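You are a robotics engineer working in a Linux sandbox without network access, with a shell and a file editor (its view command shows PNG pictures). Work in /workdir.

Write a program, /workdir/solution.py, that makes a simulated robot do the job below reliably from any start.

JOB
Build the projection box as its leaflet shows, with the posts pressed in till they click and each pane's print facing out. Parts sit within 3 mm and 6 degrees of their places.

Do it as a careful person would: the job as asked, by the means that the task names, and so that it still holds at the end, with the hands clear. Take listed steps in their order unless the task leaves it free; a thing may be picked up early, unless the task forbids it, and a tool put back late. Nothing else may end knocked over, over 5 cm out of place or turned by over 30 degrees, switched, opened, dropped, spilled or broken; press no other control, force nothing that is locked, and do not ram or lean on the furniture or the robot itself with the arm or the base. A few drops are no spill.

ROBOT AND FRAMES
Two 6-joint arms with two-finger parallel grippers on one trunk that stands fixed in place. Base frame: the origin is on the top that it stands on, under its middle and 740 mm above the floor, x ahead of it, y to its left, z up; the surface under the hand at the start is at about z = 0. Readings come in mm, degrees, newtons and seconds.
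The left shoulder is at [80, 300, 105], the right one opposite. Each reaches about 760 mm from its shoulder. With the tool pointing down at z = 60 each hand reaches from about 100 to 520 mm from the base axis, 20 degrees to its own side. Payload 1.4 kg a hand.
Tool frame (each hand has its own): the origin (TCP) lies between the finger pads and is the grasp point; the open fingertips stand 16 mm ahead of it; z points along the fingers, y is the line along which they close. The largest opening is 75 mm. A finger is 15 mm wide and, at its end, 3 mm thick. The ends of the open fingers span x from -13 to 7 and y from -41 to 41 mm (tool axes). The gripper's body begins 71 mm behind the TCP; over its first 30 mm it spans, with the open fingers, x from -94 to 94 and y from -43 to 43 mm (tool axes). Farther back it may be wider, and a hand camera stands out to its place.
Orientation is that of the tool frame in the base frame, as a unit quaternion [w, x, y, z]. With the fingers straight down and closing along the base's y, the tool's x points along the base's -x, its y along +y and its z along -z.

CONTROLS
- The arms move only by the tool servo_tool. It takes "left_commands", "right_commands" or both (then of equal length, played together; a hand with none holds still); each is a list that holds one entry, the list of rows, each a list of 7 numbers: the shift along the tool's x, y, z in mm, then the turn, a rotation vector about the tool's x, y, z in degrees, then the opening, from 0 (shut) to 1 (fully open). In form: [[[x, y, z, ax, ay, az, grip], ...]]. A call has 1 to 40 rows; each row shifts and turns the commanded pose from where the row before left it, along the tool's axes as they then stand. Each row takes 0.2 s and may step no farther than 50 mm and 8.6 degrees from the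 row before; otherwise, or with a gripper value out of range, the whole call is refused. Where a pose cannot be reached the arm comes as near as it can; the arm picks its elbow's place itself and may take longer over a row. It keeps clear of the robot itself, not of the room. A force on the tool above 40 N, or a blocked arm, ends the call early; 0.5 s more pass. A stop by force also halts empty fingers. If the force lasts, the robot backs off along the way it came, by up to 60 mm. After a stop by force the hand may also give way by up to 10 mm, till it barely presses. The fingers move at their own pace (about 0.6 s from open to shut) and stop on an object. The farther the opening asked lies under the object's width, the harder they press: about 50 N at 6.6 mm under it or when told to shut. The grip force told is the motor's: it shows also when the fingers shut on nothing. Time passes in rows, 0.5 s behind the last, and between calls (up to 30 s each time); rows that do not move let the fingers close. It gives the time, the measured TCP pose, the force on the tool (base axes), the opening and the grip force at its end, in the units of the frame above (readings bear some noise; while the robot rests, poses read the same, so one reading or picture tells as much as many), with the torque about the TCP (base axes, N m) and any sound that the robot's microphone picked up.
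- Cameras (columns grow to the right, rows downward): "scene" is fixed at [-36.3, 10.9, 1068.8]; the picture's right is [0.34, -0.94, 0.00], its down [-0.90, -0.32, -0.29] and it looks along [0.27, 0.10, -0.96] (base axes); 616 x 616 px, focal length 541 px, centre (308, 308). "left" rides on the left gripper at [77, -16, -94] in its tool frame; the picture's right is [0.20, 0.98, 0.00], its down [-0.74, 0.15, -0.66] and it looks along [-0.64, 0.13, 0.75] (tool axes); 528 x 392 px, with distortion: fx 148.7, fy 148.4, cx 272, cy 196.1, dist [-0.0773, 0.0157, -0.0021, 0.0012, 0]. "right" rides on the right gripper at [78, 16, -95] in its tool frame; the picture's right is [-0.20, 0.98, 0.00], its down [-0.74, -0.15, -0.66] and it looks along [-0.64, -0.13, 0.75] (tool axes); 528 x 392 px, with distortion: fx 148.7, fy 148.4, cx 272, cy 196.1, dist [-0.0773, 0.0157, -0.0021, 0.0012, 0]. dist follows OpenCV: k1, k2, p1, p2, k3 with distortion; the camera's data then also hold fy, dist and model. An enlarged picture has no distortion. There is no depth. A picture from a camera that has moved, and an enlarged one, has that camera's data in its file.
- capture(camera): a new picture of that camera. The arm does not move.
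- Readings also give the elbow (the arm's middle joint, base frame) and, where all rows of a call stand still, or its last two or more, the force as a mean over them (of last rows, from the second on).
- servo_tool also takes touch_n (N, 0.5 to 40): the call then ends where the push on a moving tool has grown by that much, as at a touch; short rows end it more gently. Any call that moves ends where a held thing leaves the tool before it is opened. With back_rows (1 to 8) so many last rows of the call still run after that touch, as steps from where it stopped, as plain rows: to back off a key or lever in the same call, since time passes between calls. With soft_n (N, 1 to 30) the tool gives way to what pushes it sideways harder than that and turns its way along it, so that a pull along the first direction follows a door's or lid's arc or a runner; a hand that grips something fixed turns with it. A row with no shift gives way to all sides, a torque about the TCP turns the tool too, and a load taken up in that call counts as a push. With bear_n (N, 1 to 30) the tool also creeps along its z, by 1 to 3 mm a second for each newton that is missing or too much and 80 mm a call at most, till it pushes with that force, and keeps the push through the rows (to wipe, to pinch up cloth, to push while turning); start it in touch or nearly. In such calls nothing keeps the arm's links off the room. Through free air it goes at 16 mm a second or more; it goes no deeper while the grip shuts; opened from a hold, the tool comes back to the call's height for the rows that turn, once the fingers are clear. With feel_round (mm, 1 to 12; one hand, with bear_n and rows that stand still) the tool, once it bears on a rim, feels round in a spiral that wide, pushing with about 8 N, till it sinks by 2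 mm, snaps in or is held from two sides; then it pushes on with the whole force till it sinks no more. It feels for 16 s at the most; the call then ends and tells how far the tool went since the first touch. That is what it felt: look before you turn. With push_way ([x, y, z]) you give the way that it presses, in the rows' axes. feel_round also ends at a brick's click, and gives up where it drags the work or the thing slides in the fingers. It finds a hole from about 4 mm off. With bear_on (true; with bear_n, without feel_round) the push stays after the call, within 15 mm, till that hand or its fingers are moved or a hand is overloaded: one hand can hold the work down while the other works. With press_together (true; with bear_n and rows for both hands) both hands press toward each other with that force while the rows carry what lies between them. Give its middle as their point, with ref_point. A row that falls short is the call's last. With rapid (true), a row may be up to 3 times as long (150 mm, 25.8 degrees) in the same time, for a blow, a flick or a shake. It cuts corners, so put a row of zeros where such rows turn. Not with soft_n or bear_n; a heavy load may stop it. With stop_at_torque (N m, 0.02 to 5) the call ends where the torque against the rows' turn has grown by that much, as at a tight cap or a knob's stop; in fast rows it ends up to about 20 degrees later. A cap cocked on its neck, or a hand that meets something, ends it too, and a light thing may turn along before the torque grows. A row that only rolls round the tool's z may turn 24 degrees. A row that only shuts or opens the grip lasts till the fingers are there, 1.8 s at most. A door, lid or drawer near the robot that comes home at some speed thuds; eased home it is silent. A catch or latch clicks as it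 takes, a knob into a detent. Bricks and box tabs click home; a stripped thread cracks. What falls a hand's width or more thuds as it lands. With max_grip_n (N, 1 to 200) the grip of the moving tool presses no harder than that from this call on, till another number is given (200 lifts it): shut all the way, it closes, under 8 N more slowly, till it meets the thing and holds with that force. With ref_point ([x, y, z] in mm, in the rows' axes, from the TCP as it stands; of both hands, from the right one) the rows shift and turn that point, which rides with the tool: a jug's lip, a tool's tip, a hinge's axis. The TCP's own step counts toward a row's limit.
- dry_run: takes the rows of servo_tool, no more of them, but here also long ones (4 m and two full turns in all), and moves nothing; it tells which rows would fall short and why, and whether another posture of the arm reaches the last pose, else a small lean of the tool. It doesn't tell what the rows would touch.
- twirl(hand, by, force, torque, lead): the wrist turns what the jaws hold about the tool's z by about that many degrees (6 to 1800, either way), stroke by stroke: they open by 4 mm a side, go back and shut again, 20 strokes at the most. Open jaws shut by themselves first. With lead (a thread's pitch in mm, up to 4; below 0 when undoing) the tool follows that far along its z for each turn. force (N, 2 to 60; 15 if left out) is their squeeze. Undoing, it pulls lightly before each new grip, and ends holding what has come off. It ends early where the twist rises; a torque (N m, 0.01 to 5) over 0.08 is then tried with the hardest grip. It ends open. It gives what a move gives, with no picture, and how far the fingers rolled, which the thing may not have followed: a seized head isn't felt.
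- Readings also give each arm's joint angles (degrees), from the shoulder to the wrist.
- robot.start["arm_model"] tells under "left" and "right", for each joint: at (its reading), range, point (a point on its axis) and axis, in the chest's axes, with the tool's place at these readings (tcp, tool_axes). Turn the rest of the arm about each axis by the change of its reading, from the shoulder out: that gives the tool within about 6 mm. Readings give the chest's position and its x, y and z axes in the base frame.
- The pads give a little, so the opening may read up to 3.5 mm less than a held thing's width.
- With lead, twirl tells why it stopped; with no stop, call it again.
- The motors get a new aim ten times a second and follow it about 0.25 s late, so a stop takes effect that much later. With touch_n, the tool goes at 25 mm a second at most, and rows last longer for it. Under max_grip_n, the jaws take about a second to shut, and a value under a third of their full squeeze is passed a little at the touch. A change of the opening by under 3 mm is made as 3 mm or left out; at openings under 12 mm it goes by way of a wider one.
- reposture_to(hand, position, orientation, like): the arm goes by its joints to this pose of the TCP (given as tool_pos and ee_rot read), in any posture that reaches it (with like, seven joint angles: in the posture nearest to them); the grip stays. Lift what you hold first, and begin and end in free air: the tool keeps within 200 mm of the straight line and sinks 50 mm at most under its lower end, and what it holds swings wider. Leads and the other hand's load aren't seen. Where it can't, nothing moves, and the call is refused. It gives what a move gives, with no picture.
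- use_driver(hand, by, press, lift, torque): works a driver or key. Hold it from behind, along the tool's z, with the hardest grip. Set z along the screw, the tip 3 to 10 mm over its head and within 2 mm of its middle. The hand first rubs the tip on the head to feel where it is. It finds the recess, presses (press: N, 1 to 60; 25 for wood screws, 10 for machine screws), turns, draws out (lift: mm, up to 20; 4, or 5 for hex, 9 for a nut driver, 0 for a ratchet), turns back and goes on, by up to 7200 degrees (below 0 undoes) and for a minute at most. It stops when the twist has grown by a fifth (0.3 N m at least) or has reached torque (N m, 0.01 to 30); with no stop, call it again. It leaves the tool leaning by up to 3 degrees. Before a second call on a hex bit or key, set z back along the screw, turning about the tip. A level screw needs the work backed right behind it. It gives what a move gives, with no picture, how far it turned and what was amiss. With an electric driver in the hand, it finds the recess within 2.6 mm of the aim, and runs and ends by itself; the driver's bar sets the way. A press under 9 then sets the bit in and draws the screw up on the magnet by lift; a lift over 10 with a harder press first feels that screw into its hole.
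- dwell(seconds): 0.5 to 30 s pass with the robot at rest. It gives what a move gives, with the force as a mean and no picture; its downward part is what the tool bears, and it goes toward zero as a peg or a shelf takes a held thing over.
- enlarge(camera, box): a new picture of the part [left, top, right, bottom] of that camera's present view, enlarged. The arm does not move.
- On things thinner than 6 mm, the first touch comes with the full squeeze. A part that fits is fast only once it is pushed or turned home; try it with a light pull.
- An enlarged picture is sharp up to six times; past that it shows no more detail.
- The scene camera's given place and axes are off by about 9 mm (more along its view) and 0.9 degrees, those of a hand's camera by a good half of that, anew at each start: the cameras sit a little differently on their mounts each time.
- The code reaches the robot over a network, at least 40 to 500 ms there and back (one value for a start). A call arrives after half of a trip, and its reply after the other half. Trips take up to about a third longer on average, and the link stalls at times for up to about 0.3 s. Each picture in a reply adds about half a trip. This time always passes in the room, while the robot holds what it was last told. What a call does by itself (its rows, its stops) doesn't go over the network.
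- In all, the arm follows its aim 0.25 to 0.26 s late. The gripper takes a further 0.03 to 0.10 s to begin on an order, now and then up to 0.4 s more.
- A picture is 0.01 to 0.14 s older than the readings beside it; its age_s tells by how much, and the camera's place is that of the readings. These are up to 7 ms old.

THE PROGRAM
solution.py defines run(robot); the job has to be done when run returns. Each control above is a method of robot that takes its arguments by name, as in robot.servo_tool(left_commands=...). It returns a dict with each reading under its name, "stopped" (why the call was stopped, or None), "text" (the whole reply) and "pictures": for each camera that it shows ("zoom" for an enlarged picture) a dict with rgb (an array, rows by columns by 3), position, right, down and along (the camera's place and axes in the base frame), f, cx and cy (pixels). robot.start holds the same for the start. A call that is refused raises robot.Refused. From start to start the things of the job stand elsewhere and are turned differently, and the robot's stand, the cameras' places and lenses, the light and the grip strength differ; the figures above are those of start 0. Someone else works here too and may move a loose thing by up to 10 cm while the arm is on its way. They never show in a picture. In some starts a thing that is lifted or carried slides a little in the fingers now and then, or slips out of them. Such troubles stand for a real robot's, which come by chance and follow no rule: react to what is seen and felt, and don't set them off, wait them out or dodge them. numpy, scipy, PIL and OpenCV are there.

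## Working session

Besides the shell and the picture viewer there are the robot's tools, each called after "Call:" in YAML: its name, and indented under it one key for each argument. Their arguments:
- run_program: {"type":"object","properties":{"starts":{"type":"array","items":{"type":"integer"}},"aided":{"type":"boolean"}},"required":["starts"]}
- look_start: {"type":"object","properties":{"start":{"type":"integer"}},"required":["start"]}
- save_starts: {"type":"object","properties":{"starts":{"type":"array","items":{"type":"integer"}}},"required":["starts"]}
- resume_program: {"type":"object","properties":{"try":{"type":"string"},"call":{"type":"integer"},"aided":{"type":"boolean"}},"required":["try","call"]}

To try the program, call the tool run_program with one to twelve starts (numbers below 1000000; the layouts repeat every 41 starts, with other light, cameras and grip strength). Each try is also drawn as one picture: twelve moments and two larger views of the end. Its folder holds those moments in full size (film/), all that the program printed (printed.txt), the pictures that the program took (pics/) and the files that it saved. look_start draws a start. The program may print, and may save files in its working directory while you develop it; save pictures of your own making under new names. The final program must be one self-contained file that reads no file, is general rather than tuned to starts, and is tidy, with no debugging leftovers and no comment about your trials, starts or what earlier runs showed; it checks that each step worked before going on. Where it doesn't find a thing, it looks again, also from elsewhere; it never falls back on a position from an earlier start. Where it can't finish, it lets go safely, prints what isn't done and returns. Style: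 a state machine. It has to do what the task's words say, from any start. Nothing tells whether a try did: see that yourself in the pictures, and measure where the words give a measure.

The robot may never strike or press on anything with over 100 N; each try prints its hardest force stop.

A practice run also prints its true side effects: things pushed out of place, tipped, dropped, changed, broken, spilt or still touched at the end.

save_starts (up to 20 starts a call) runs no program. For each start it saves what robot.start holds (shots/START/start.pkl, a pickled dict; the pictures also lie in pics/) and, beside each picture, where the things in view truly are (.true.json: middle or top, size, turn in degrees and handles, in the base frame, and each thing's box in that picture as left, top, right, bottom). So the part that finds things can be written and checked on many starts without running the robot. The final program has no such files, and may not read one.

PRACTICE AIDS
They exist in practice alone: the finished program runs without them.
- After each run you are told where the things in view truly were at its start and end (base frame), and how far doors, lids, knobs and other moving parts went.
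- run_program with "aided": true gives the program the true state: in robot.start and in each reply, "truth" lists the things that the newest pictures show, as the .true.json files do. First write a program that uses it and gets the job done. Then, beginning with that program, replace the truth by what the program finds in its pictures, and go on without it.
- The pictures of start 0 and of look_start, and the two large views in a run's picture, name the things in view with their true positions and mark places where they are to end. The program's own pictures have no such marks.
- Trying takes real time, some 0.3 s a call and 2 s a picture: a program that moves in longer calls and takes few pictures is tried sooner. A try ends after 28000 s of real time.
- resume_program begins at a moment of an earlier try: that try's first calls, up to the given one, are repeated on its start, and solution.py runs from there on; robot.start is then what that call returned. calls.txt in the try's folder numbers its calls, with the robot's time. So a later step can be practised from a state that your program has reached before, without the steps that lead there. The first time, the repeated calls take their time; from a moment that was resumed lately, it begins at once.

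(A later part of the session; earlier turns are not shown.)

```bash
cd /workdir && cat src/i_hands.py
```

```text
# ----------------------------------------------------------------------------- taking and passing parts

def calibrate(cell, arm, count=6):
    """Looks at the base from the postures about which the arm's model is least sure."""
    calibration, done = cell.calibration, 0
    for _ in range(2 * count):
        middle = apply(calibration.base(), BASE_TOP * EZ)
        q, C = cell.postures(arm, middle, 280, 12000)
        eye = C[:, :3, 3] - middle
        q = q[(eye[:, 2] > 0.55 * norm(eye)) & (norm(eye) > 190) & (norm(eye) < 400)][:200]
        gaps = cell.space(arm).clearance(q)
        q = q[gaps > max(min(45 if done else 70, gaps.max(initial=0) - 8), 28)][:16]
        if not len(q):
            continue
        gains = [np.linalg.slogdet(calibration.doubt(arm.side, v))[1] * (done > 0) - norm((v - arm.q) * Router.WEIGHTS) / 500 for v in q]
        try:
            cell.travel(arm, q[np.argmax(gains)])
            X = inv(arm.camera) @ calibration.base()
            found = cell.base_in(arm, [arm.shoot(apply(X, cell.base.shape.corners), 10 if done else 28)], 1.0 if done else 4.0)
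        except Trouble:
            continue
        if found.share > 0.65:
            calibration.learn(arm.side, arm.q, arm.push, found)
            done += 1
        if done == count:
            break
    return done


def stand_off(arm, shape, T, k):
    return arm.readings(T @ shape.grasps[k] @ backed(shape.ways[k] + STAND_OFF))


def examine(cell, arm, thing):
    """Measures a loose part from where a hand is and gives the score; a doubtful fit is set against all other ways to rest."""
    try:
        score = cell.sight(arm, thing, thing.T, cell.doubt(arm, thing)).score
    except Lost:
        score = 0.0
    found = spot(cell, arm, arm.shoot(), thing) if score < CERTAIN else None
    if found and found.score > score + 0.06:
        score, thing.T, thing.cov = found.score, arm.camera @ found.X, found.error()
    if score and thing.shape.lettering is not None and not cell.read_print(arm, thing):
        score /= 2
    return score


def locate(cell, arm, thing, near=None):
    """Measures a loose part, if need be from several sides, and never against the background of its twins."""
    def dislike(rays):
        aside = abs(np.cross(unit(rays * (1, 1, 0))[:, None], twins)[..., 2]).min(1, initial=99)
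        return 6 * np.maximum(0.45 * norm(face) - abs(rays @ face), 0) + 6 * np.maximum(abs(rays[:, 2] + 0.77) - 0.08, 0) \
            + np.clip((42 - aside) / 3, 0, 4) + staleness(rays, views)

    shape, views, results = thing.shape, [], []
    for enough in (CERTAIN - 0.02, SURE, 0.0):
        face, points = thing.T[:3, :3] @ shape.face, apply(thing.T, shape.corners + 0.2 * (shape.middle - shape.corners))
        twins = np.reshape([T[:3, 3] for twin, T in cell.standing([thing]) if twin.shape is shape], (-1, 3)) - thing.T[:3, 3]
        twins = twins[norm(twins) < 135]
        cell.travel(arm, cell.viewpoint(arm, points, 230, dislike, [thing], near=near))
        views.append(unit(points.mean(0) - arm.camera[:3, 3]))
        results.append((examine(cell, arm, thing), thing.T, thing.cov))
        score, thing.T, thing.cov = max(results, key=lambda result: result[0])
        if not score:
            raise Lost(thing)
        if score > enough:
            return
        thing.cov = shape.leeway(thing.T)


def approach(cell, arm, thing, k, spare=APPROACH):
    """Brings the open fingers up to a part and measures it from there; tells how far off it was."""
    shape, T, passed = thing.shape, cell.place_of(thing), cell.other(arm).load is thing
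    cell.travel(arm, stand_off(arm, shape, T, k), min(shape.widths[k] + spare, OPENING), passed)
    cell.sight(arm, thing, T, cell.doubt(arm, thing) if passed else thing.cov + carry(spread(3.0, 1.0), pose(shape.middle)))
    return twist(inv(T @ shape.grasps[k]) @ thing.T @ shape.grasps[k])


def grip(arm, thing, k, passed=False):
    """Slides the fingers round a part that has just been measured, and shuts them. Held askew, a part would jam in its rack."""
    shape, opening = thing.shape, arm.opening
    goal = thing.T @ shape.grasps[k]
    arm.glide(goal @ backed(shape.ways[k]), 6, relax=False)
    arm.glide(goal @ backed(shape.ways[k] - 14), 5, relax=False)
    arm.settle(goal @ backed(shape.ways[k] - 14), 2.5)
    arm.glide(goal, 5, relax=False)
    arm.settle(goal)
    G, thing.handled = inv(thing.T) @ arm.tool, True
    if shape.bearings[k]:
        arm.glide(goal @ backed(-4), 2, relax=False)
        arm.press(16 * EZ, shape.bearings[k])
        arm.opening = 0.0
        arm.drive([arm.aim] * 4)
        G[:3, 3] += (shape.grasps[k, :3, 3] - G[:3, 3]) @ G[:3, 2] * G[:3, 2]
    arm.fingers(0.0)
    if not max(shape.widths[k] - 4.5, SHUT) < arm.width < shape.widths[k] + (0.3 if shape.racked(thing.T) and not passed else 3):
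        arm.fingers(opening)
        arm.glide(arm.tool @ backed(shape.ways[k]))
        raise Trouble("the fingers did not get the " + thing.name)
    # The pads square the part; only what lies in their plane stays as it was before they shut.
    slip = twist(inv(shape.grasps[k]) @ G) * (1, 0, 1, 0, 1, 0)
    arm.load, arm.grasp, arm.hold = thing, k, inv(shape.grasps[k] @ step(slip))


def lift(cell, arm):
    """Lifts the part that has been gripped. If it slides toward the fingertips, it is set back; tells whether it is still held."""
    thing, taken, hold, width = arm.load, arm.tool, arm.hold, arm.width
    arm.glide(raised(taken, thing.lift), 5)
    cell.in_hand(arm)
    slide = twist(arm.hold @ inv(hold)) * (1, 0, 1, 0, 1, 0)
    if norm(slide[:3]) < 7 and abs(slide[4]) < 15 and arm.width > width - 1.5:
        return True
    goal = taken @ inv(step(slide))
    for aside in (0, 1.5, -1.5):
        arm.glide(goal @ pose(aside * EY - 2 * goal[2, :3]), 3)
        if arm.tool[2, 3] < goal[2, 3] + 4:
            let_go(arm, -thing.shape.ways[arm.grasp] * arm.tool[:3, 2])
            return False
        arm.glide(raised(goal, thing.lift), 5)
    cell.in_hand(arm)
    return True


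def let_go(arm, shift):
    """Opens the fingers and takes them off the part by a shift."""
    thing, k = arm.load, arm.grasp
    thing.T, arm.load = arm.tool @ arm.hold, None
    arm.fingers(min(thing.shape.widths[k] + RELEASE, OPENING))
    arm.glide(moved(arm.tool, shift), 5)


def hand_over(cell, giver, k, T):
    """The other hand takes the part, which is held out to it at T, by grasp k."""
    thing, taker = giver.load, cell.other(giver)
    cell.travel(giver, giver.readings(T @ inv(giver.hold)))
    thing.cov = cell.in_hand(giver) + spread(2, 1)
    approach(cell, taker, thing, k)
    grip(taker, thing, k, True)
    let_go(giver, -50 * giver.tool[:3, 2])
    cell.in_hand(taker)


def withdraw(cell, arm):
    """Takes a hand that is close to something straight out: an empty one back along its fingers, a loaded one upward."""
    space = cell.space(arm)
    if space.clearance(arm.q) > 8:
        return
    ways = np.arange(10, 141, 10.0)[:, None]
    back = -arm.tool[:3, 2]
    directions = [EZ, unit(2 * EZ + back), back] if arm.load else [back, unit(EZ + back), EZ]
    options = []
    for n, direction in enumerate(directions):
        q = arm.readings(moved(arm.tool, ways * direction))
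        gaps = np.where(np.minimum.accumulate(room(q)) > 1, space.clearance(q), -999)
        worth = np.minimum(gaps, 15) + 2 * np.minimum.accumulate(gaps) - 0.02 * ways[:, 0] - 4 * n
        options.append((worth.max(), ways[worth.argmax()] * direction))
    worth, shift = max(options, key=lambda option: option[0])
    if worth > -500:
        arm.glide(moved(arm.tool, shift), 5)


def put_down(cell, arm):
    """Lays the held part on a free spot of the worktop, as low as it can lie."""
    thing, rests = arm.load, np.concatenate(arm.load.shape.rests)
    T = moved(rests[RANDOM.integers(len(rests), size=3000)], RANDOM.uniform((220, -350, 0), (450, 350, 0), (3000, 3)))
    q = arm.readings(np.stack([T, raised(T, LIFT)], 1) @ inv(arm.hold))
    T, q = T[room(q).min(1) > 5], q[room(q).min(1) > 5]
    space = cell.space(arm, OPENING, alone=True)
    space.floor = -15.0
    costs = tightness(space.clearance(q).min(1), 6, 8) + apply(T, thing.shape.middle[None])[:, 0, 2] / 15 + abs(T[:, 1, 3]) / 300
    if not np.isfinite(costs).any():
        raise Trouble("no place to put the " + thing.name + " down")
    cell.travel(arm, q[costs.argmin(), 1])
    arm.glide(raised(T[costs.argmin()], -4) @ inv(arm.hold), 3)
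    let_go(arm, -thing.shape.ways[arm.grasp] * arm.tool[:3, 2])
    thing.cov, thing.lift = carry(spread(6, 6), pose(thing.shape.middle)), LIFT
```

```bash
cd /workdir && cat src/g_cell.py src/f_shapes.py
```

```text
# ----------------------------------------------------------------------------- what stands where

PARK = {1: np.array([-25.0, -35, 95, 60, 90, 0]), -1: np.array([-3.0, -35, 95, 60, 90, 0])}
NOOKS = np.array([(out, 0, up, 0, 0, 0) for up in (0, -50) for out in (0, -25, -50)], float)
IN_HAND, SLID = spread(3, 0.8, 3, 0.8, 3, 0.8), spread(10, 1, 10, 1, 14, 1)
EFFORTS = (25, 700), (17, 1200), (11, 2000)
VIEW = unit(np.array([0, -0.55, 1]))


class Lost(Trouble):
    """A thing is not where it was thought to be."""

    def __init__(self, thing):
        super().__init__("the " + thing.name + " is not where it was")
        self.thing = thing


class Thing:
    """A part. Loose, it lies at T with covariance cov, or is missing; mounted, it has a seat in the base's frame."""

    def __init__(self, name, shape):
        self.name, self.shape = name, shape
        self.T = self.cov = self.seat = self.first_seen = self.last_seen = None
        self.handled = False
        self.lift, self.grudges = LIFT, {side: np.zeros(len(shape.grasps)) for side in SIDES.values()}

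    def shun(self, arm, k):
        """Makes a grasp that gave trouble, and those like it, dearer."""
        apart = twist(inv(self.shape.grasps[k]) @ self.shape.grasps)
        self.grudges[arm.side] += 2.5 * np.exp(-(norm(apart[:, :3]) / 25) ** 2 - (norm(apart[:, 3:]) / 25) ** 2)


class Seat:
    """A place on the base: the part's pose there, how deep it sinks in, the points that go in first, and the push it needs."""

    def __init__(self, name, T, depth, entries, forces=(6, 12), clicks=False):
        self.name, self.T, self.depth, self.entries = name, T, depth, np.array(entries, float)
        self.forces, self.clicks, self.thing = forces, clicks, None


class Cell:
    """The arms and the things round them."""

    def __init__(self, robot):
        self.robot, start = robot, robot.start
        self.calibration = Calibration({side: inv(read_pose(start, name)) @ camera_pose(start["pictures"][name])
                                        for name, side in SIDES.items()})
        self.arms = [Arm(robot, name, self.calibration) for name in SIDES]
        self.scene = Eye(robot, "scene")
        self.base, self.leaflet, post = Thing("base", base_shape()), Thing("leaflet", leaflet_shape()), post_shape()
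        self.things = [self.leaflet, self.base, Thing("block", block_shape()), Thing("boss", boss_shape()), Thing("top", top_shape()),
                       Thing("blue pane", front_shape()), Thing("green pane", side_shape()),
                       *(Thing("post", post) for _ in CORNERS)]
        self.base.seat = np.eye(4)
        self.stand = Boxes.spanning((-60, -55, 0), (55, 55, 800))
        for y in (-300, 300):
            self.stand += Boxes.spanning((10, y - 110, 0), (110, y + 110, 22), (10, y - 50, 0), (110, y + 50, 70))

    def other(self, arm):
        return self.arms[arm is self.arms[0]]

    def place_of(self, thing):
        for arm in self.arms:
            if arm.load is thing:
                return arm.tool @ arm.hold
        if thing.seat is None:
            return thing.T
        return None if self.base.T is None else self.calibration.base() @ thing.seat

    def missing(self):
        return [thing for thing in self.things if self.place_of(thing) is None and (thing.seat is None or thing is self.base)]

    def lose(self, thing):
        if self.place_of(thing) is not None:
            thing.last_seen = self.place_of(thing)
        thing.T = None
        for arm in self.arms:
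            arm.load = None if arm.load is thing else arm.load

    def standing(self, skip):
        held = [arm.load for arm in self.arms]
        places = [(thing, self.place_of(thing)) for thing in self.things if thing not in held and thing not in skip]
        return [(thing, T) for thing, T in places if T is not None]

    def fence(self):
        """The arms keep to the area that the kit was laid out in, and above all that has not been found."""
        ys = [thing.first_seen[1, 3] for thing in self.things if thing.first_seen is not None] + [-220, 430]
        rear = 460 if self.leaflet.T is None else self.leaflet.T[0, 3]
        boxes = Boxes.spanning((rear + 180, -1200, 0), (1200, 1200, 900), (-500, -1200, 0), (1200, min(ys) - 180, 900),
                               (-500, max(ys) + 220, 0), (1200, 1200, 900))
        for thing in self.missing():
            height = 135 if thing is self.base and len(self.calibration.places) else apply(thing.shape.rests[0][0], thing.shape.corners)[:, 2].max()
            boxes += Boxes.spanning((rear if thing is self.leaflet else 130, -1200, -500), (1200, 1200, height + 8))
        return boxes

    def boxes(self, skip=()):
        return sum((thing.shape.solid.at(T) for thing, T in self.standing(skip)), self.stand + self.fence())

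    def carried(self, arm):
        return np.zeros((0, 4)) if arm.load is None else placed(arm.load.shape.spheres, arm.hold)

    def spheres(self, arm, q=None, width=None, loaded=True):
        """An arm's spheres in a posture; its links are counted thicker, so that the other arm keeps off them."""
        q = arm.q if q is None else q
        hand = np.r_[hand_spheres(arm.side, arm.width if width is None else width), self.carried(arm)[:None if loaded else 0]]
        return np.concatenate([link_spheres(arm.side, q) + THICKER, placed(hand, self.calibration.tool(arm.side, q))], -2)

    def space(self, arm, width=None, alone=False):
        other = np.zeros((0, 4)) if alone else self.spheres(self.other(arm))
        return Space(arm.side, self.calibration, self.boxes(), other, max(arm.width, width or 0), self.carried(arm), 18.0)

    def parts_of(self, thing):
        return [part for part in self.things if part.seat is not None] if thing is self.base else [thing]

    def model_of(self, thing):
        """A thing's edges; those of the base come with all that is mounted on it."""
        if thing is not self.base:
            return thing.shape.model
        model = Model()
        for part in self.parts_of(thing):
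            model.join(part.shape.model, part.seat)
        return model

    def body(self, eye, scale=0.8):
        """The robot as boxes, without the camera that looks."""
        return sum((cubes(self.spheres(arm, loaded=False)[:-2 if arm is eye else None], scale) for arm in self.arms), self.stand)

    def screens(self, eye, skip):
        """All that can hide something from a camera, in that camera's frame."""
        shown = [thing for thing in self.things if thing not in skip and self.place_of(thing) is not None]
        return sum((thing.shape.model.screen(self.place_of(thing)) for thing in shown), self.body(eye)).at(inv(eye.camera))

    # ------------------------------------------------------------------------- moving about

    def go(self, arm, q, opening=None, efforts=((25, 500),)):
        """Takes an arm to a posture, clear of everything; tells whether there was a way."""
        space = self.space(arm, opening)
        for margin, tries in efforts if space.clearance(q) > 0 else ():
            path = Router(space, arm.q, q, margin).route(tries)
            if path is not None:
                arm.opening = arm.opening if opening is None else opening
                arm.swing(path, (0.8 if arm.load else 1.0) * min(margin / 22, 1))
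                return True
        return False

    def travel(self, arm, q, opening=None, other_stays=False):
        """Takes an arm to a posture; the other arm makes room if it has to and may."""
        if room(q) < 0.5:
            raise Trouble("a pose is out of reach")
        other, goal = self.other(arm), self.spheres(arm, q)
        if (other_stays or gap_between(goal, self.spheres(other)) > 25) and self.go(arm, q, opening):
            return
        if not other_stays:
            self.park(other, goal)
        if not self.go(arm, q, opening, EFFORTS):
            raise Trouble("no free way for the " + arm.name + " arm")

    def nook(self, arm, avoid=None):
        """The first of an arm's parking postures that keeps well clear of some spheres, or else the best one."""
        if avoid is None:
            return PARK[arm.side]
        q = PARK[arm.side] + NOOKS
        gaps = np.minimum(gap_between(self.spheres(arm, q), avoid), 2.5 * self.space(arm, alone=True).clearance(q))
        return q[np.minimum(gaps, 70).argmax()]

    def park(self, arm, avoid=None):
        """Takes an arm out of the way; if the other one bars its way, that goes first."""
        other, goal = self.other(arm), self.nook(arm, avoid)
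        if abs(arm.q - goal).max() > 4 and not self.go(arm, goal, None, EFFORTS[:2]):
            self.go(other, self.nook(other, self.spheres(arm, goal)), None, EFFORTS)
            self.go(arm, goal, None, EFFORTS)

    def postures(self, arm, middle, distance, count=30000):
        """Random postures from which the camera looks down on a point from about that distance, and the camera's poses."""
        slope = np.arcsin(RANDOM.uniform(0.15, 1, count)) / DEG
        toward = about(2, RANDOM.uniform(0, 360, count)) @ about(1, 90 + slope)
        R = toward @ about(2, RANDOM.uniform(0, 360, count)) @ rot(RANDOM.normal(size=(count, 3)) * 8) @ rot(np.cross(VIEW, EZ) / DEG)
        eyes = middle - toward[..., 2] * distance * np.exp(RANDOM.normal(size=(count, 1)) * 0.25)
        q = inverse(arm.side, pose(eyes, R) @ inv(arm.mount)) - self.calibration.values[arm.side][:6]
        q = q[(room(q) > 6) & (q[:, 0] > -100) & (q[:, 0] < 125)]
        return q, self.calibration.tool(arm.side, q) @ arm.mount

    def viewpoint(self, arm, points, distance, dislike=lambda rays: 0.0, skip=(), avoid=np.zeros((0, 4)), near=None):
        """A free posture from which the camera has these points in plain view; where room is short, one that is farther off."""
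        middle, space = points.mean(0), self.space(arm)
        space.other = np.r_[space.other, avoid]
        for farther, margin in ((1.0, 26), (1.3, 22), (1.6, 16)):
            q, C = self.postures(arm, middle, distance * farther)
            seen = apply(inv(C), middle[None])[:, 0]
            costs = dislike(unit(middle - C[:, :3, 3])) + abs(np.log(norm(seen) / distance)) * 2.5
            costs += np.maximum(np.arccos(unit(seen) @ VIEW) / DEG - 14, 0) / 12
            costs += norm((q - arm.q) * Router.WEIGHTS) / 1200 if near is None else norm((q - near) * Router.WEIGHTS) / 350
            order = np.zeros(0, int)
            for some in np.array_split(np.argsort(costs), len(q) // 400 + 1):
                if len(order) < 250 and len(some):
                    costs[some] += tightness(space.clearance(q[some]), margin, 14)
                    order = np.r_[order, some[np.isfinite(costs[some])]]
            if len(order) > 8:
                break
        if not len(order):
            raise Trouble("no place to look from")
        order = order[np.argsort(costs[order])[:60]]
        screens = sum((thing.shape.model.screen(T) for thing, T in self.standing(skip)),
                      self.stand + cubes(self.spheres(self.other(arm), loaded=False)))
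        hand = np.r_[hand_spheres(arm.side, arm.width)[:-2], self.carried(arm) + (0, 0, 0, 8)]
        for k in order:
            own = cubes(placed(hand, C[k] @ inv(arm.mount)))
            costs[k] += 4 * (screens + own).hit(C[k, :3, 3], points, 0.0, 0.97).mean() + screens.hit(C[k, :3, 3], points, 1.03, 3.0).mean()
        return q[order[costs[order].argmin()]]

    # ------------------------------------------------------------------------- measuring

    def sight(self, arm, thing, T, cov):
        """Measures a thing that is expected at T with that covariance, and notes its place."""
        shape, X, screens, loose = thing.shape, inv(arm.camera) @ T, self.screens(arm, [thing]), self.other(arm).load is not thing
        two_ways = loose and shape.may_be_reversed(T)
        corners = np.r_[shape.corners, apply(shape.reversal, shape.corners)] if two_ways else shape.corners
        screens += shape.rack(T, arm.camera) if loose else Boxes()
        picture = arm.shoot(apply(X, corners), 10 + 2 * cov[:3, :3].trace() ** 0.5 * arm.lens["f"] / norm(X[:3, 3]))
        found = fit(shape.model, [picture], [X], cov, screens, tries=2500)
        if two_ways:
            other = fit(shape.model, [picture], [found.X @ shape.reversal], carry(cov, inv(shape.reversal)) / 4, screens)
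            found = other if other.evidence > 1.05 * found.evidence else found
        if found.share < 0.5 or found.count < 25:
            raise Lost(thing)
        thing.T, thing.cov = shape.levelled(arm.camera @ found.X) if loose else arm.camera @ found.X, found.error()
        return found

    def read_print(self, arm, thing):
        """Turns a pane's pose round if its lettering is on the other face. Tells whether the place for it was in plain view."""
        X, lettering = inv(arm.camera) @ thing.T, thing.shape.lettering
        front = -unit(inv(X)[:3, 3] - lettering[0, 0])[1]
        points = apply(X, lettering.reshape(-1, 3) * (1, np.sign(front), 1))
        if abs(front) < 0.3 or self.screens(arm, [thing]).hit(np.zeros(3), points, 0.0, 0.98).any():
            return False
        picture = arm.shoot(points, 8)
        red = picture.read(picture.project(points).reshape(len(lettering), -1, 2), 0.7)[..., 0]
        if (abs(red[:, 3:] - red[:, :-3]).mean() > 0.13) != (front > 0):
            thing.T, thing.cov = thing.T @ flat(0, 0, 0, 180), carry(thing.cov, flat(0, 0, 0, 180))
        return True

    def doubt(self, arm, thing):
        """How unsure a thing's place is, seen from an arm's present posture."""
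        shaken = carry(arm.doubt(), inv(self.place_of(thing)) @ arm.camera)
        return thing.cov + shaken + carry(spread(2.5, 1.0), pose(thing.shape.middle))

    def in_hand(self, arm, pictures=None):
        """Measures how the held part sits in the fingers, in which it may have slid; gives the covariance."""
        thing, X = arm.load, inv(arm.mount) @ arm.hold
        cov, screens = carry(IN_HAND, inv(arm.hold)), self.screens(arm, [thing])
        pictures = pictures or [arm.shoot(apply(X, thing.shape.corners), 12)]
        found = fit(thing.shape.model, pictures, [X], cov, screens, tries=2500)
        if found.share < 0.7 and in_view(thing.shape.model, pictures[0], X, screens) > 0.4:
            slid = fit(thing.shape.model, [arm.shoot(apply(X, thing.shape.corners), 30)], [X], carry(SLID, inv(arm.hold)), screens, 8, 5000)
            found = slid if slid.score > found.score + 0.08 else found
        if found.score < 0.5:
            return cov
        arm.hold = arm.mount @ found.X
        return found.error()

    def base_in(self, arm, pictures, looseness=1.0):
        """The fit of the base, with all that is mounted on it, in an arm's pictures."""
        X = inv(arm.camera) @ self.calibration.base()
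        cov = carry(arm.doubt(), inv(X)) + spread(2, 2, 0.3, 0.1, 0.1, 0.8) * looseness ** 2
        found = fit(self.model_of(self.base), pictures, [X], cov, self.screens(arm, self.parts_of(self.base)), tries=2000)
< truncated lines 268-278 >
...         pictures.append(arm.shoot(apply(X, (entries[:, None] + 24 * np.r_[np.eye(3), -np.eye(3)]).reshape(-1, 3)), 0))
        return pictures

    def over_base(self, arm, thing, Z, cov, seat, close=True):
        """Measures a part that is expected at Z in the base's frame."""
        pictures = self.pictures_of(arm, thing, Z, seat, close)
        base = self.base_in(arm, pictures)
        X = base.X @ Z
        found = fit(thing.shape.model, pictures, [X], cov, self.screens(arm, [thing]), tries=2500)
        if found.share < 0.5 or found.count < 25:
            raise Lost(thing)
        return inv(base.X) @ found.X, found.error() + carry(3 * base.cov, inv(Z))


# ----------------------------------------------------------------------------- the kit's parts

BASE_TOP, POST_HEIGHT, POST_PLACE = 18.0, 100.0, 65.0
APPROACH, RELEASE = 26.0, 14.0
LIFT, RISE, STAND_OFF = 45.0, 22.0, 10.0
CORNERS = list(itertools.product((-1, 1), repeat=2))
IN_RACK = spread(5, 5, 1.5, 2, 2, 5)


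class Shape:
    """A kind of part: its edges, its solids, its coloured spots, the turns that leave it the same, and the ways to rest and to hold it."""

    def __init__(self, model, solid, marks, turns=1, face=(0, 0, 0)):
        self.model, self.solid, self.face = model, solid, np.array(face, float)
        self.marks = [(kind, np.array(points, float).reshape(-1, 3)) for kind, points in marks]
        self.rests, self.unrest = [], spread(4.5, 4.5, 4.5, 4, 4, 6)
        self.socket, self.tumble, self.reversal, self.lettering = Boxes(), 0.04, None, None
        self.turns, self.round = pose(R=about(2, np.arange(turns) * 360 / turns)), turns >= 12
        self.corners = solid.corners()
        self.middle = (self.corners.min(0) + self.corners.max(0)) / 2
        skin = solid.skin(18)
        self.spheres = np.column_stack([skin, np.full(len(skin), 1.0)])
        self.grasps = np.zeros((0, 4, 4))
        self.widths, self.costs, self.ways, self.rises, self.bearings = np.zeros((5, 0))

    def rest(self, tip=(0, 0, 0), yaws=range(0, 360, 15), height=4.0):
        """Adds the poses of the part when tipped by that turn, with its lowest point at that height."""
        T = pose(R=rot(tip))
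        self.rests.append(pose(R=about(2, yaws)) @ raised(T, height - apply(T, self.corners)[:, 2].min()))

    def rest_like(self, T):
        return max((rests[0] for rests in self.rests), key=lambda R: R[2, 2] * T[2, 2] + norm(R[2, :2]) * norm(T[2, :2])
                   if len(self.turns) > 1 else R[2, :3] @ T[2, :3])

    def grounded(self, T, eye):
        """The pose T slid along the line of sight till the part is as high as it rests."""
        middle = apply(T, self.middle)
        return moved(T, (middle - eye) * (apply(self.rest_like(T), self.middle)[2] - middle[2]) / (middle[2] - eye[2]))

    def levelled(self, T):
        """The pose of a lying round part, spun so that one of its grasps closes level."""
        lies = self.round and abs(T[2, 2]) < 0.7
        return T @ pose(R=about(2, lies * np.arctan2(-T[2, 1], -T[2, 0]) / DEG))

    def may_be_reversed(self, T):
        """Whether the part could also rest end for end in much the same outline."""
        return self.reversal is not None and abs(self.rest_like(T @ self.reversal)[2, 2] + T[2, 2]) < 0.5

    def racked(self, T):
        return len(self.socket.frames) > 0 and tilt_of(T) < 10

    def rack(self, T, C):
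        """What hides the part at T from a camera at C while it stands in its rack, in the camera's frame."""
        return self.socket.at(inv(C) @ T) if self.racked(T) else Boxes()

    def leeway(self, T):
        """The covariance of a pose that is known only roughly, but for how the part rests."""
        return carry(IN_RACK if self.racked(T) else self.unrest, pose(self.middle))

    def clearance(self, G, width):
        hand = np.r_[hand_spheres(1, width), hand_spheres(-1, width)[-3:]]
        return (self.solid.distance(apply(G, hand[:, :3])) - hand[:, 3]).min(-1)

    def exit(self, poses, ways, width):
        """How far an open hand has to go through these poses to be well clear of the part; NaN if it would brush it."""
        away = np.minimum(*(self.clearance(poses, w) for w in (0, width + RELEASE))) > 12
        last = away.argmax() if away.any() else len(ways) - 1
        return ways[last] if self.clearance(poses[:last + 1], width + RELEASE).min() > 1 else np.nan

    def add_grasps(self, grasps, *figures):
        """Each grasp has a width, a cost, the way along the fingers by which the hand comes to it,
        the rise by which it leaves a mounted part, and the force with which the fingertips bear down as they shut."""
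        self.grasps = np.r_[self.grasps, grasps]
        table = [self.widths, self.costs, self.ways, self.rises, self.bearings]
        self.widths, self.costs, self.ways, self.rises, self.bearings = np.c_[table, np.tile(figures, (len(grasps), 1)).T]

    def pinch(self, points, across, along, pitches, width, cost, turns=(0,), leeway=10, depth=3):
        """Adds grasps that close across an axis at these points, with the fingers pitched about it."""
        backs, ways = np.arange(0, leeway + 1, 2.0), np.arange(5, 81, 5.0)
        for point, pitch, flip in itertools.product(points, pitches, (1, -1)):
            y = flip * np.array(across, float)
            z = rot(np.multiply(across, pitch)) @ along
            R = np.column_stack([np.cross(y, z), y, z])
            options = pose(point - R @ (-3, 0, depth) - backs[:, None] * z, R)
            clear = self.clearance(options, width + 4) > 1.5
            G = options[clear.argmax()]
            way, rise = self.exit(G @ backed(ways), ways, width), self.exit(moved(G, ways[:, None] * EZ), ways, width)
            if clear.any() and way > 0:
                self.add_grasps(pose(R=about(2, turns)) @ G, width, cost + 0.05 * backs[clear.argmax()], max(way, 30),
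                                rise if cost < 1 else np.nan, 0.0)

    def scrape(self, points, across, along, width, cost):
        """Adds grasps at a low ledge, toward which the fingertips slide over the face that these points lie in."""
        for point, y in itertools.product(points, (across, -across)):
            R = np.column_stack([np.cross(y, along), y, along])
            self.add_grasps([pose(point - R @ (-3, 0, 16), R)], width, cost, 30, np.nan, 4.0)


def backed(way):
    return pose(-np.asarray(way, float)[..., None] * EZ)


def base_model():
    model = Model()
    model.rectangle((-99.9, 99.9), (-99.9, 99.9), BASE_TOP - 0.1, BRIGHT, EZ, 5)
    for x, y in np.array(CORNERS) * POST_PLACE:
        model.rectangle((x - 6.35, x + 6.35), (y - 6.35, y + 6.35), BASE_TOP, DARK, EZ)
    model.rectangle((80, 94), (-35, 35), BASE_TOP + 0.6, GREEN, EZ)
    model.rectangle((-35, 35), (-94, -80), BASE_TOP + 0.6, BLUE, EZ)
    for y in (-12, 12):
        model.cylinder(20, y, (19, 29), 3.6, DARK)
        model.circle((20, y, 29), 3.6, DARK, EZ, 1, -1)
    return model


def spots(xs, ys, zs):
    return list(itertools.product(xs, ys, zs))


def leaflet_shape():
    def on_sheet(across, down):
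        return 155 * (1 - down / 295), 210 - across, 266 - 251 * down / 295

    model = Model()
    model.outline([on_sheet(*corner) for corner in ((0, 0), (420, 0), (420, 295), (0, 295))], BRIGHT)
    solid = Boxes([pose((86, 0, 130), about(1, 31.7))], [(20, 215, 152)]) + Boxes.spanning((60, -215, 0), (185, 215, 100))
    shape = Shape(model, solid, [(ORANGE, on_sheet(*spot)) for spot in ((197, 43), (296, 42), (160, 93), (261, 93), (361, 233))])
    shape.rests, shape.unrest = [pose(R=about(2, np.arange(-45, 46, 3.0)))], spread(7, 7, 7, 0.8, 1.2, 2.5)
    return shape


def base_shape():
    along = (0, -30, -15, 15, 30)
    shape = Shape(base_model(), Boxes.spanning((-100, -100, 0), (100, 100, BASE_TOP), (16, -16, BASE_TOP), (24, 16, 30)),
                  [(BLUE, spots(along, (-83, -91), [BASE_TOP])), (GREEN, spots((83, 91), along, [BASE_TOP])),
                   (BRIGHT, spots((-45, -88, 45), (-45, 45, 88), [BASE_TOP]))])
    shape.rest(yaws=range(0, 360, 5), height=0.0)
    shape.unrest = spread(6, 6, 6, 1, 1, 4)
    return shape


def block_shape():
    model = Model()
    profile = np.array([(-36, 0, 0), (36, 0, 0), (36, 0, 54), (4, 0, 54), (4, 0, 22), (-36, 0, 22)], float)
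    faces = [-EZ, EX, EZ, -EX, EZ, -EX]
    for k, (a, b) in enumerate(zip(profile, np.roll(profile, -1, 0))):
        for s in (-1, 1):
            model.edge(a + 24 * s * EY, b + 24 * s * EY, (faces[k], s * EY), ORANGE)
        model.edge(a - 24 * EY, a + 24 * EY, (faces[k - 1], faces[k]), ORANGE if k != 4 else -1)
    model.circle((-16, 0, 22), 6.25, DARK, EZ)
    model.opaque = Boxes.spanning((-36, -24, 0), (36, 24, 22), (4, -24, 0), (36, 24, 54))
    shape = Shape(model, model.opaque, [(ORANGE, [(12, 0, 18)] + spots((-30, 30), (-18, 18), (5, 17)) + spots((10, 30), (-18, 18), [48]))])
    for tip in ((0, 0, 0), (90, 0, 0), (-90, 0, 0), (180, 0, 0), (0, 90, 0), (0, -90, 0), (0, -141, 0)):
        shape.rest(tip, range(0, 360, 20))
    shape.unrest = spread(5, 7)
    shape.pinch([(20, 0, 39)], EY, -EZ, range(-165, 181, 15), 48, 0.0)
    shape.pinch([(20, 0, 41)], EX, -EZ, range(-105, 106, 15), 32, 0.2)
    shape.pinch([(20, 0, 13), (-20, 0, 11)], EY, -EZ, range(-150, 181, 30), 48, 1.0)
    shape.pinch([(20, 0, 27)], EZ, -EX, range(-120, 121, 30), 54, 1.0)
    return shape


def boss_shape():
    model = Model()
    model.cylinder(0, 0, (0, 21), 14, ORANGE)
    model.circle((0, 0, 21.5), 13.5, ORANGE, EZ, 1, CREASE)
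    model.circle((0, 0, 0), 14, ORANGE, -EZ, 1, CREASE)
    model.cylinder(0, 0, (-16.8, 0), 6, ORANGE)
    model.circle((0, 0, -16.8), 6, ORANGE, -EZ, 1, CREASE)
    model.circle((0, 0, -18), 4.8, ORANGE, -EZ, 1, CREASE)
    solid = Boxes([flat(0, 0, 11, a) for a in (0, 60, 120)] + [flat(0, 0, -9, 0)], [(12.2, 7, 11)] * 3 + [(4.5, 4.5, 9)])
    shape, turns = Shape(model, solid, [(ORANGE, [(0, 0, 11), (0, 0, -10)] + spots((-7, 7), (-7, 7), (4, 18)))], 12), np.arange(0, 180, 30)
    shape.rest(yaws=[0])
    shape.rest((180, 0, 0), [0])
    shape.rest((0, 90, 0), range(0, 360, 20))
    shape.reversal = pose((0, 0, 21.5), about(0, 180))
    shape.pinch([(0, 0, 19)], EY, -EZ, range(-60, 61, 15), 28, 0.0, turns)
    shape.pinch([(0, 0, 11)], EY, -EZ, [s * a for a in (75, 90, 105) for s in (-1, 1)], 28, 0.2, turns, depth=7.5)
    shape.pinch([(0, 0, 5)], EY, -EZ, range(120, 241, 15), 28, 0.2, turns)
    shape.pinch([(0, 0, -13)], EY, EZ, range(-60, 61, 30), 12, 0.6, turns)
    shape.pinch([(0, 0, 18)], EY, -EZ, (-90, 90), 28, 1.5, np.arange(0, 180, 15), depth=10)
    shape.pinch([(0, 0, 2)], EZ, EX, range(0, 360, 30), 40, 1.5, depth=7.5)
    return shape


def post_shape():
    model = Model()
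    for x, y in CORNERS:
        lo, hi = np.sort([[1.9 * x, 1.9 * y, 0], [10 * x, 10 * y, POST_HEIGHT - 1.4]], 0)
        model.box(lo, hi, DARK, skip=lambda a, b: min(abs(a[0]), abs(a[1])) < 5 and a[2] != b[2], opaque=False)
    for R, side in itertools.product(about(2, (0, 90, 180, 270)), (-1, 1)):
        model.line(R @ (10, 1.9 * side, 1), R @ (10, 1.9 * side, POST_HEIGHT - 3), R @ (0, -side, 0), CREASE, R @ EX)
    model.opaque += Boxes.spanning((-10, -10, 0), (10, 10, POST_HEIGHT - 1.4))
    model.box((-6, -6, -10.8), (6, 6, 0), DARK, skip=lambda a, b: a[2] == b[2] == 0)
    model.cylinder(0, 0, (POST_HEIGHT, 110.5), 3, CREASE)
    model.circle((0, 0, 112), 1.5, CREASE, EZ)
    model.circle((0, 0, 110.5), 3, CREASE, EZ)
    shape = Shape(model, Boxes.spanning((-10, -10, 0), (10, 10, POST_HEIGHT), (-3, -3, -12), (3, 3, 112)),
                  [(DARK, [(0, 0, 50)] + spots((-5, 5), (-5, 5), (8, 35, 65, 92)))], 4)
    shape.rest(yaws=range(0, 90, 18), height=8.0)
    shape.rest((0, 90, 0), range(0, 360, 12))
    shape.socket, shape.tumble = Boxes.spanning((-13, -13, -13), (13, 13, -0.3)), 0.15
    shape.reversal = pose((0, 0, POST_HEIGHT - 1.4), about(0, 180))
    shape.pinch([(0, 0, 85)], EY, -EZ, range(-130, 131, 10), 20, 0.0, (0, 90))
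    shape.pinch([(0, 0, 50), (0, 0, 15)], EY, EX, [a + b for a in range(-45, 46, 15) for b in (0, 180)], 20, 0.8, (0, 90))
    return shape


def pane_shape(solid_kind, sheet_kind, *strokes):
    """A pane with its print, given as runs of (x, z) points, on the face toward -y."""
    model = Model()
    sheet = (-59.5, -1.5, 0), (59.5, 1.5, 97.3)
    model.box(*sheet, sheet_kind, -1, opaque=False)
    model.box((-44, -3.5, 80), (44, 3.5, 98), solid_kind, -1)
    model.tinted = Boxes.spanning(*sheet)
    for stroke in strokes:
        for (x0, z0), (x1, z1) in zip(stroke, stroke[1:]):
            model.line((x0, -1.8, z0 - 0.3), (x1, -1.8, z1 - 0.3), EX if x0 == x1 else EZ, STROKE, -EY)
    shape = Shape(model, model.tinted + model.opaque, [(solid_kind, spots((0, -35, -18, 18, 35), [0], (96, 85)))], face=EY)
    shape.socket, shape.tumble = Boxes.spanning((-65, -7, 0), (-40, 7, 20), (40, -7, 0), (65, 7, 20)), 0.22
    shape.rest(yaws=range(-174, 0, 12), height=8.0)
    shape.lettering = np.array([spots(np.arange(-18, 19), [-3.5], [z]) for z in (86, 88, 90, 92)], float)
    for side in (-1, 1):
        shape.rest((90 * side, 0, 0), height=2.0)
        shape.scrape(spots((-25, 0, 25), [1.5 * side], [89]), EZ, -side * EY, 18, 1.5)
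    shape.pinch([(0, 0, 90)], EY, -EZ, range(-80, 81, 5), 7, 0.0)
    shape.pinch([(-28, 0, 90), (28, 0, 90)], EY, -EZ, range(-100, 101, 10), 7, 0.3)
    shape.pinch([(x, 0, z) for x in (-47, 47) for z in (15, 60)], EY, -EZ, range(-150, 181, 30), 3, 1.0, leeway=0)
    return shape


def front_shape():
    return pane_shape(BLUE, PALE_BLUE, [(-36, 2), (-36, 22), (4, 22), (4, 54), (36, 54), (36, 2)], [(-30, 22), (-30, 44), (-2, 44), (-2, 22)])


def side_shape():
    return pane_shape(GREEN, PALE_GREEN, [(-24, 2), (-24, 54), (24, 54), (24, 2)])


def top_shape():
    model = Model()
    model.rectangle((-79, 79), (-79, 79), 1.5, PALE_YELLOW, trim=4)
    for x, y in np.array(CORNERS) * POST_PLACE:
        model.circle((x, y, 1.5), 3.35, PALE_YELLOW, wall=-1)
    model.box((-28, 40, 3), (28, 50, 21.5), YELLOW)
    model.rectangle((-36, 36), (-24, 24), 3, STROKE, EZ)
    model.line((4, -24, 3), (4, 24, 3), EX, STROKE, EZ)
    model.circle((-16, 0, 3), 14, STROKE, EZ)
    model.tinted = Boxes.spanning((-79, -79, 0), (79, 79, 3))
    shape = Shape(model, model.tinted + model.opaque,
                  [(YELLOW, spots((0, -22, -11, 11, 22), [45], (18, 10))), (PALE_YELLOW, spots((0, -70, 70), (0, -70, 70), [2]))], face=EZ)
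    shape.rest(yaws=range(0, 360, 10), height=10.0)
    shape.unrest = spread(4, 4, 7, 4, 4, 5)
    shape.pinch([(0, 45, 17)], EY, -EZ, range(-70, 71, 10), 10, 0.0)
    shape.pinch([(0, 45, 17)], EX, -EZ, range(-70, 71, 10), 56, 0.4)
    edges = [(65, 0), (-65, 0), (0, -65), (40, 65), (-40, 65), (65, -40), (-65, -40)]
    shape.pinch([(x, y, 1.5) for x, y in edges], EZ, EX, range(0, 360, 30), 3, 1.0, leeway=0)
    return shape
```

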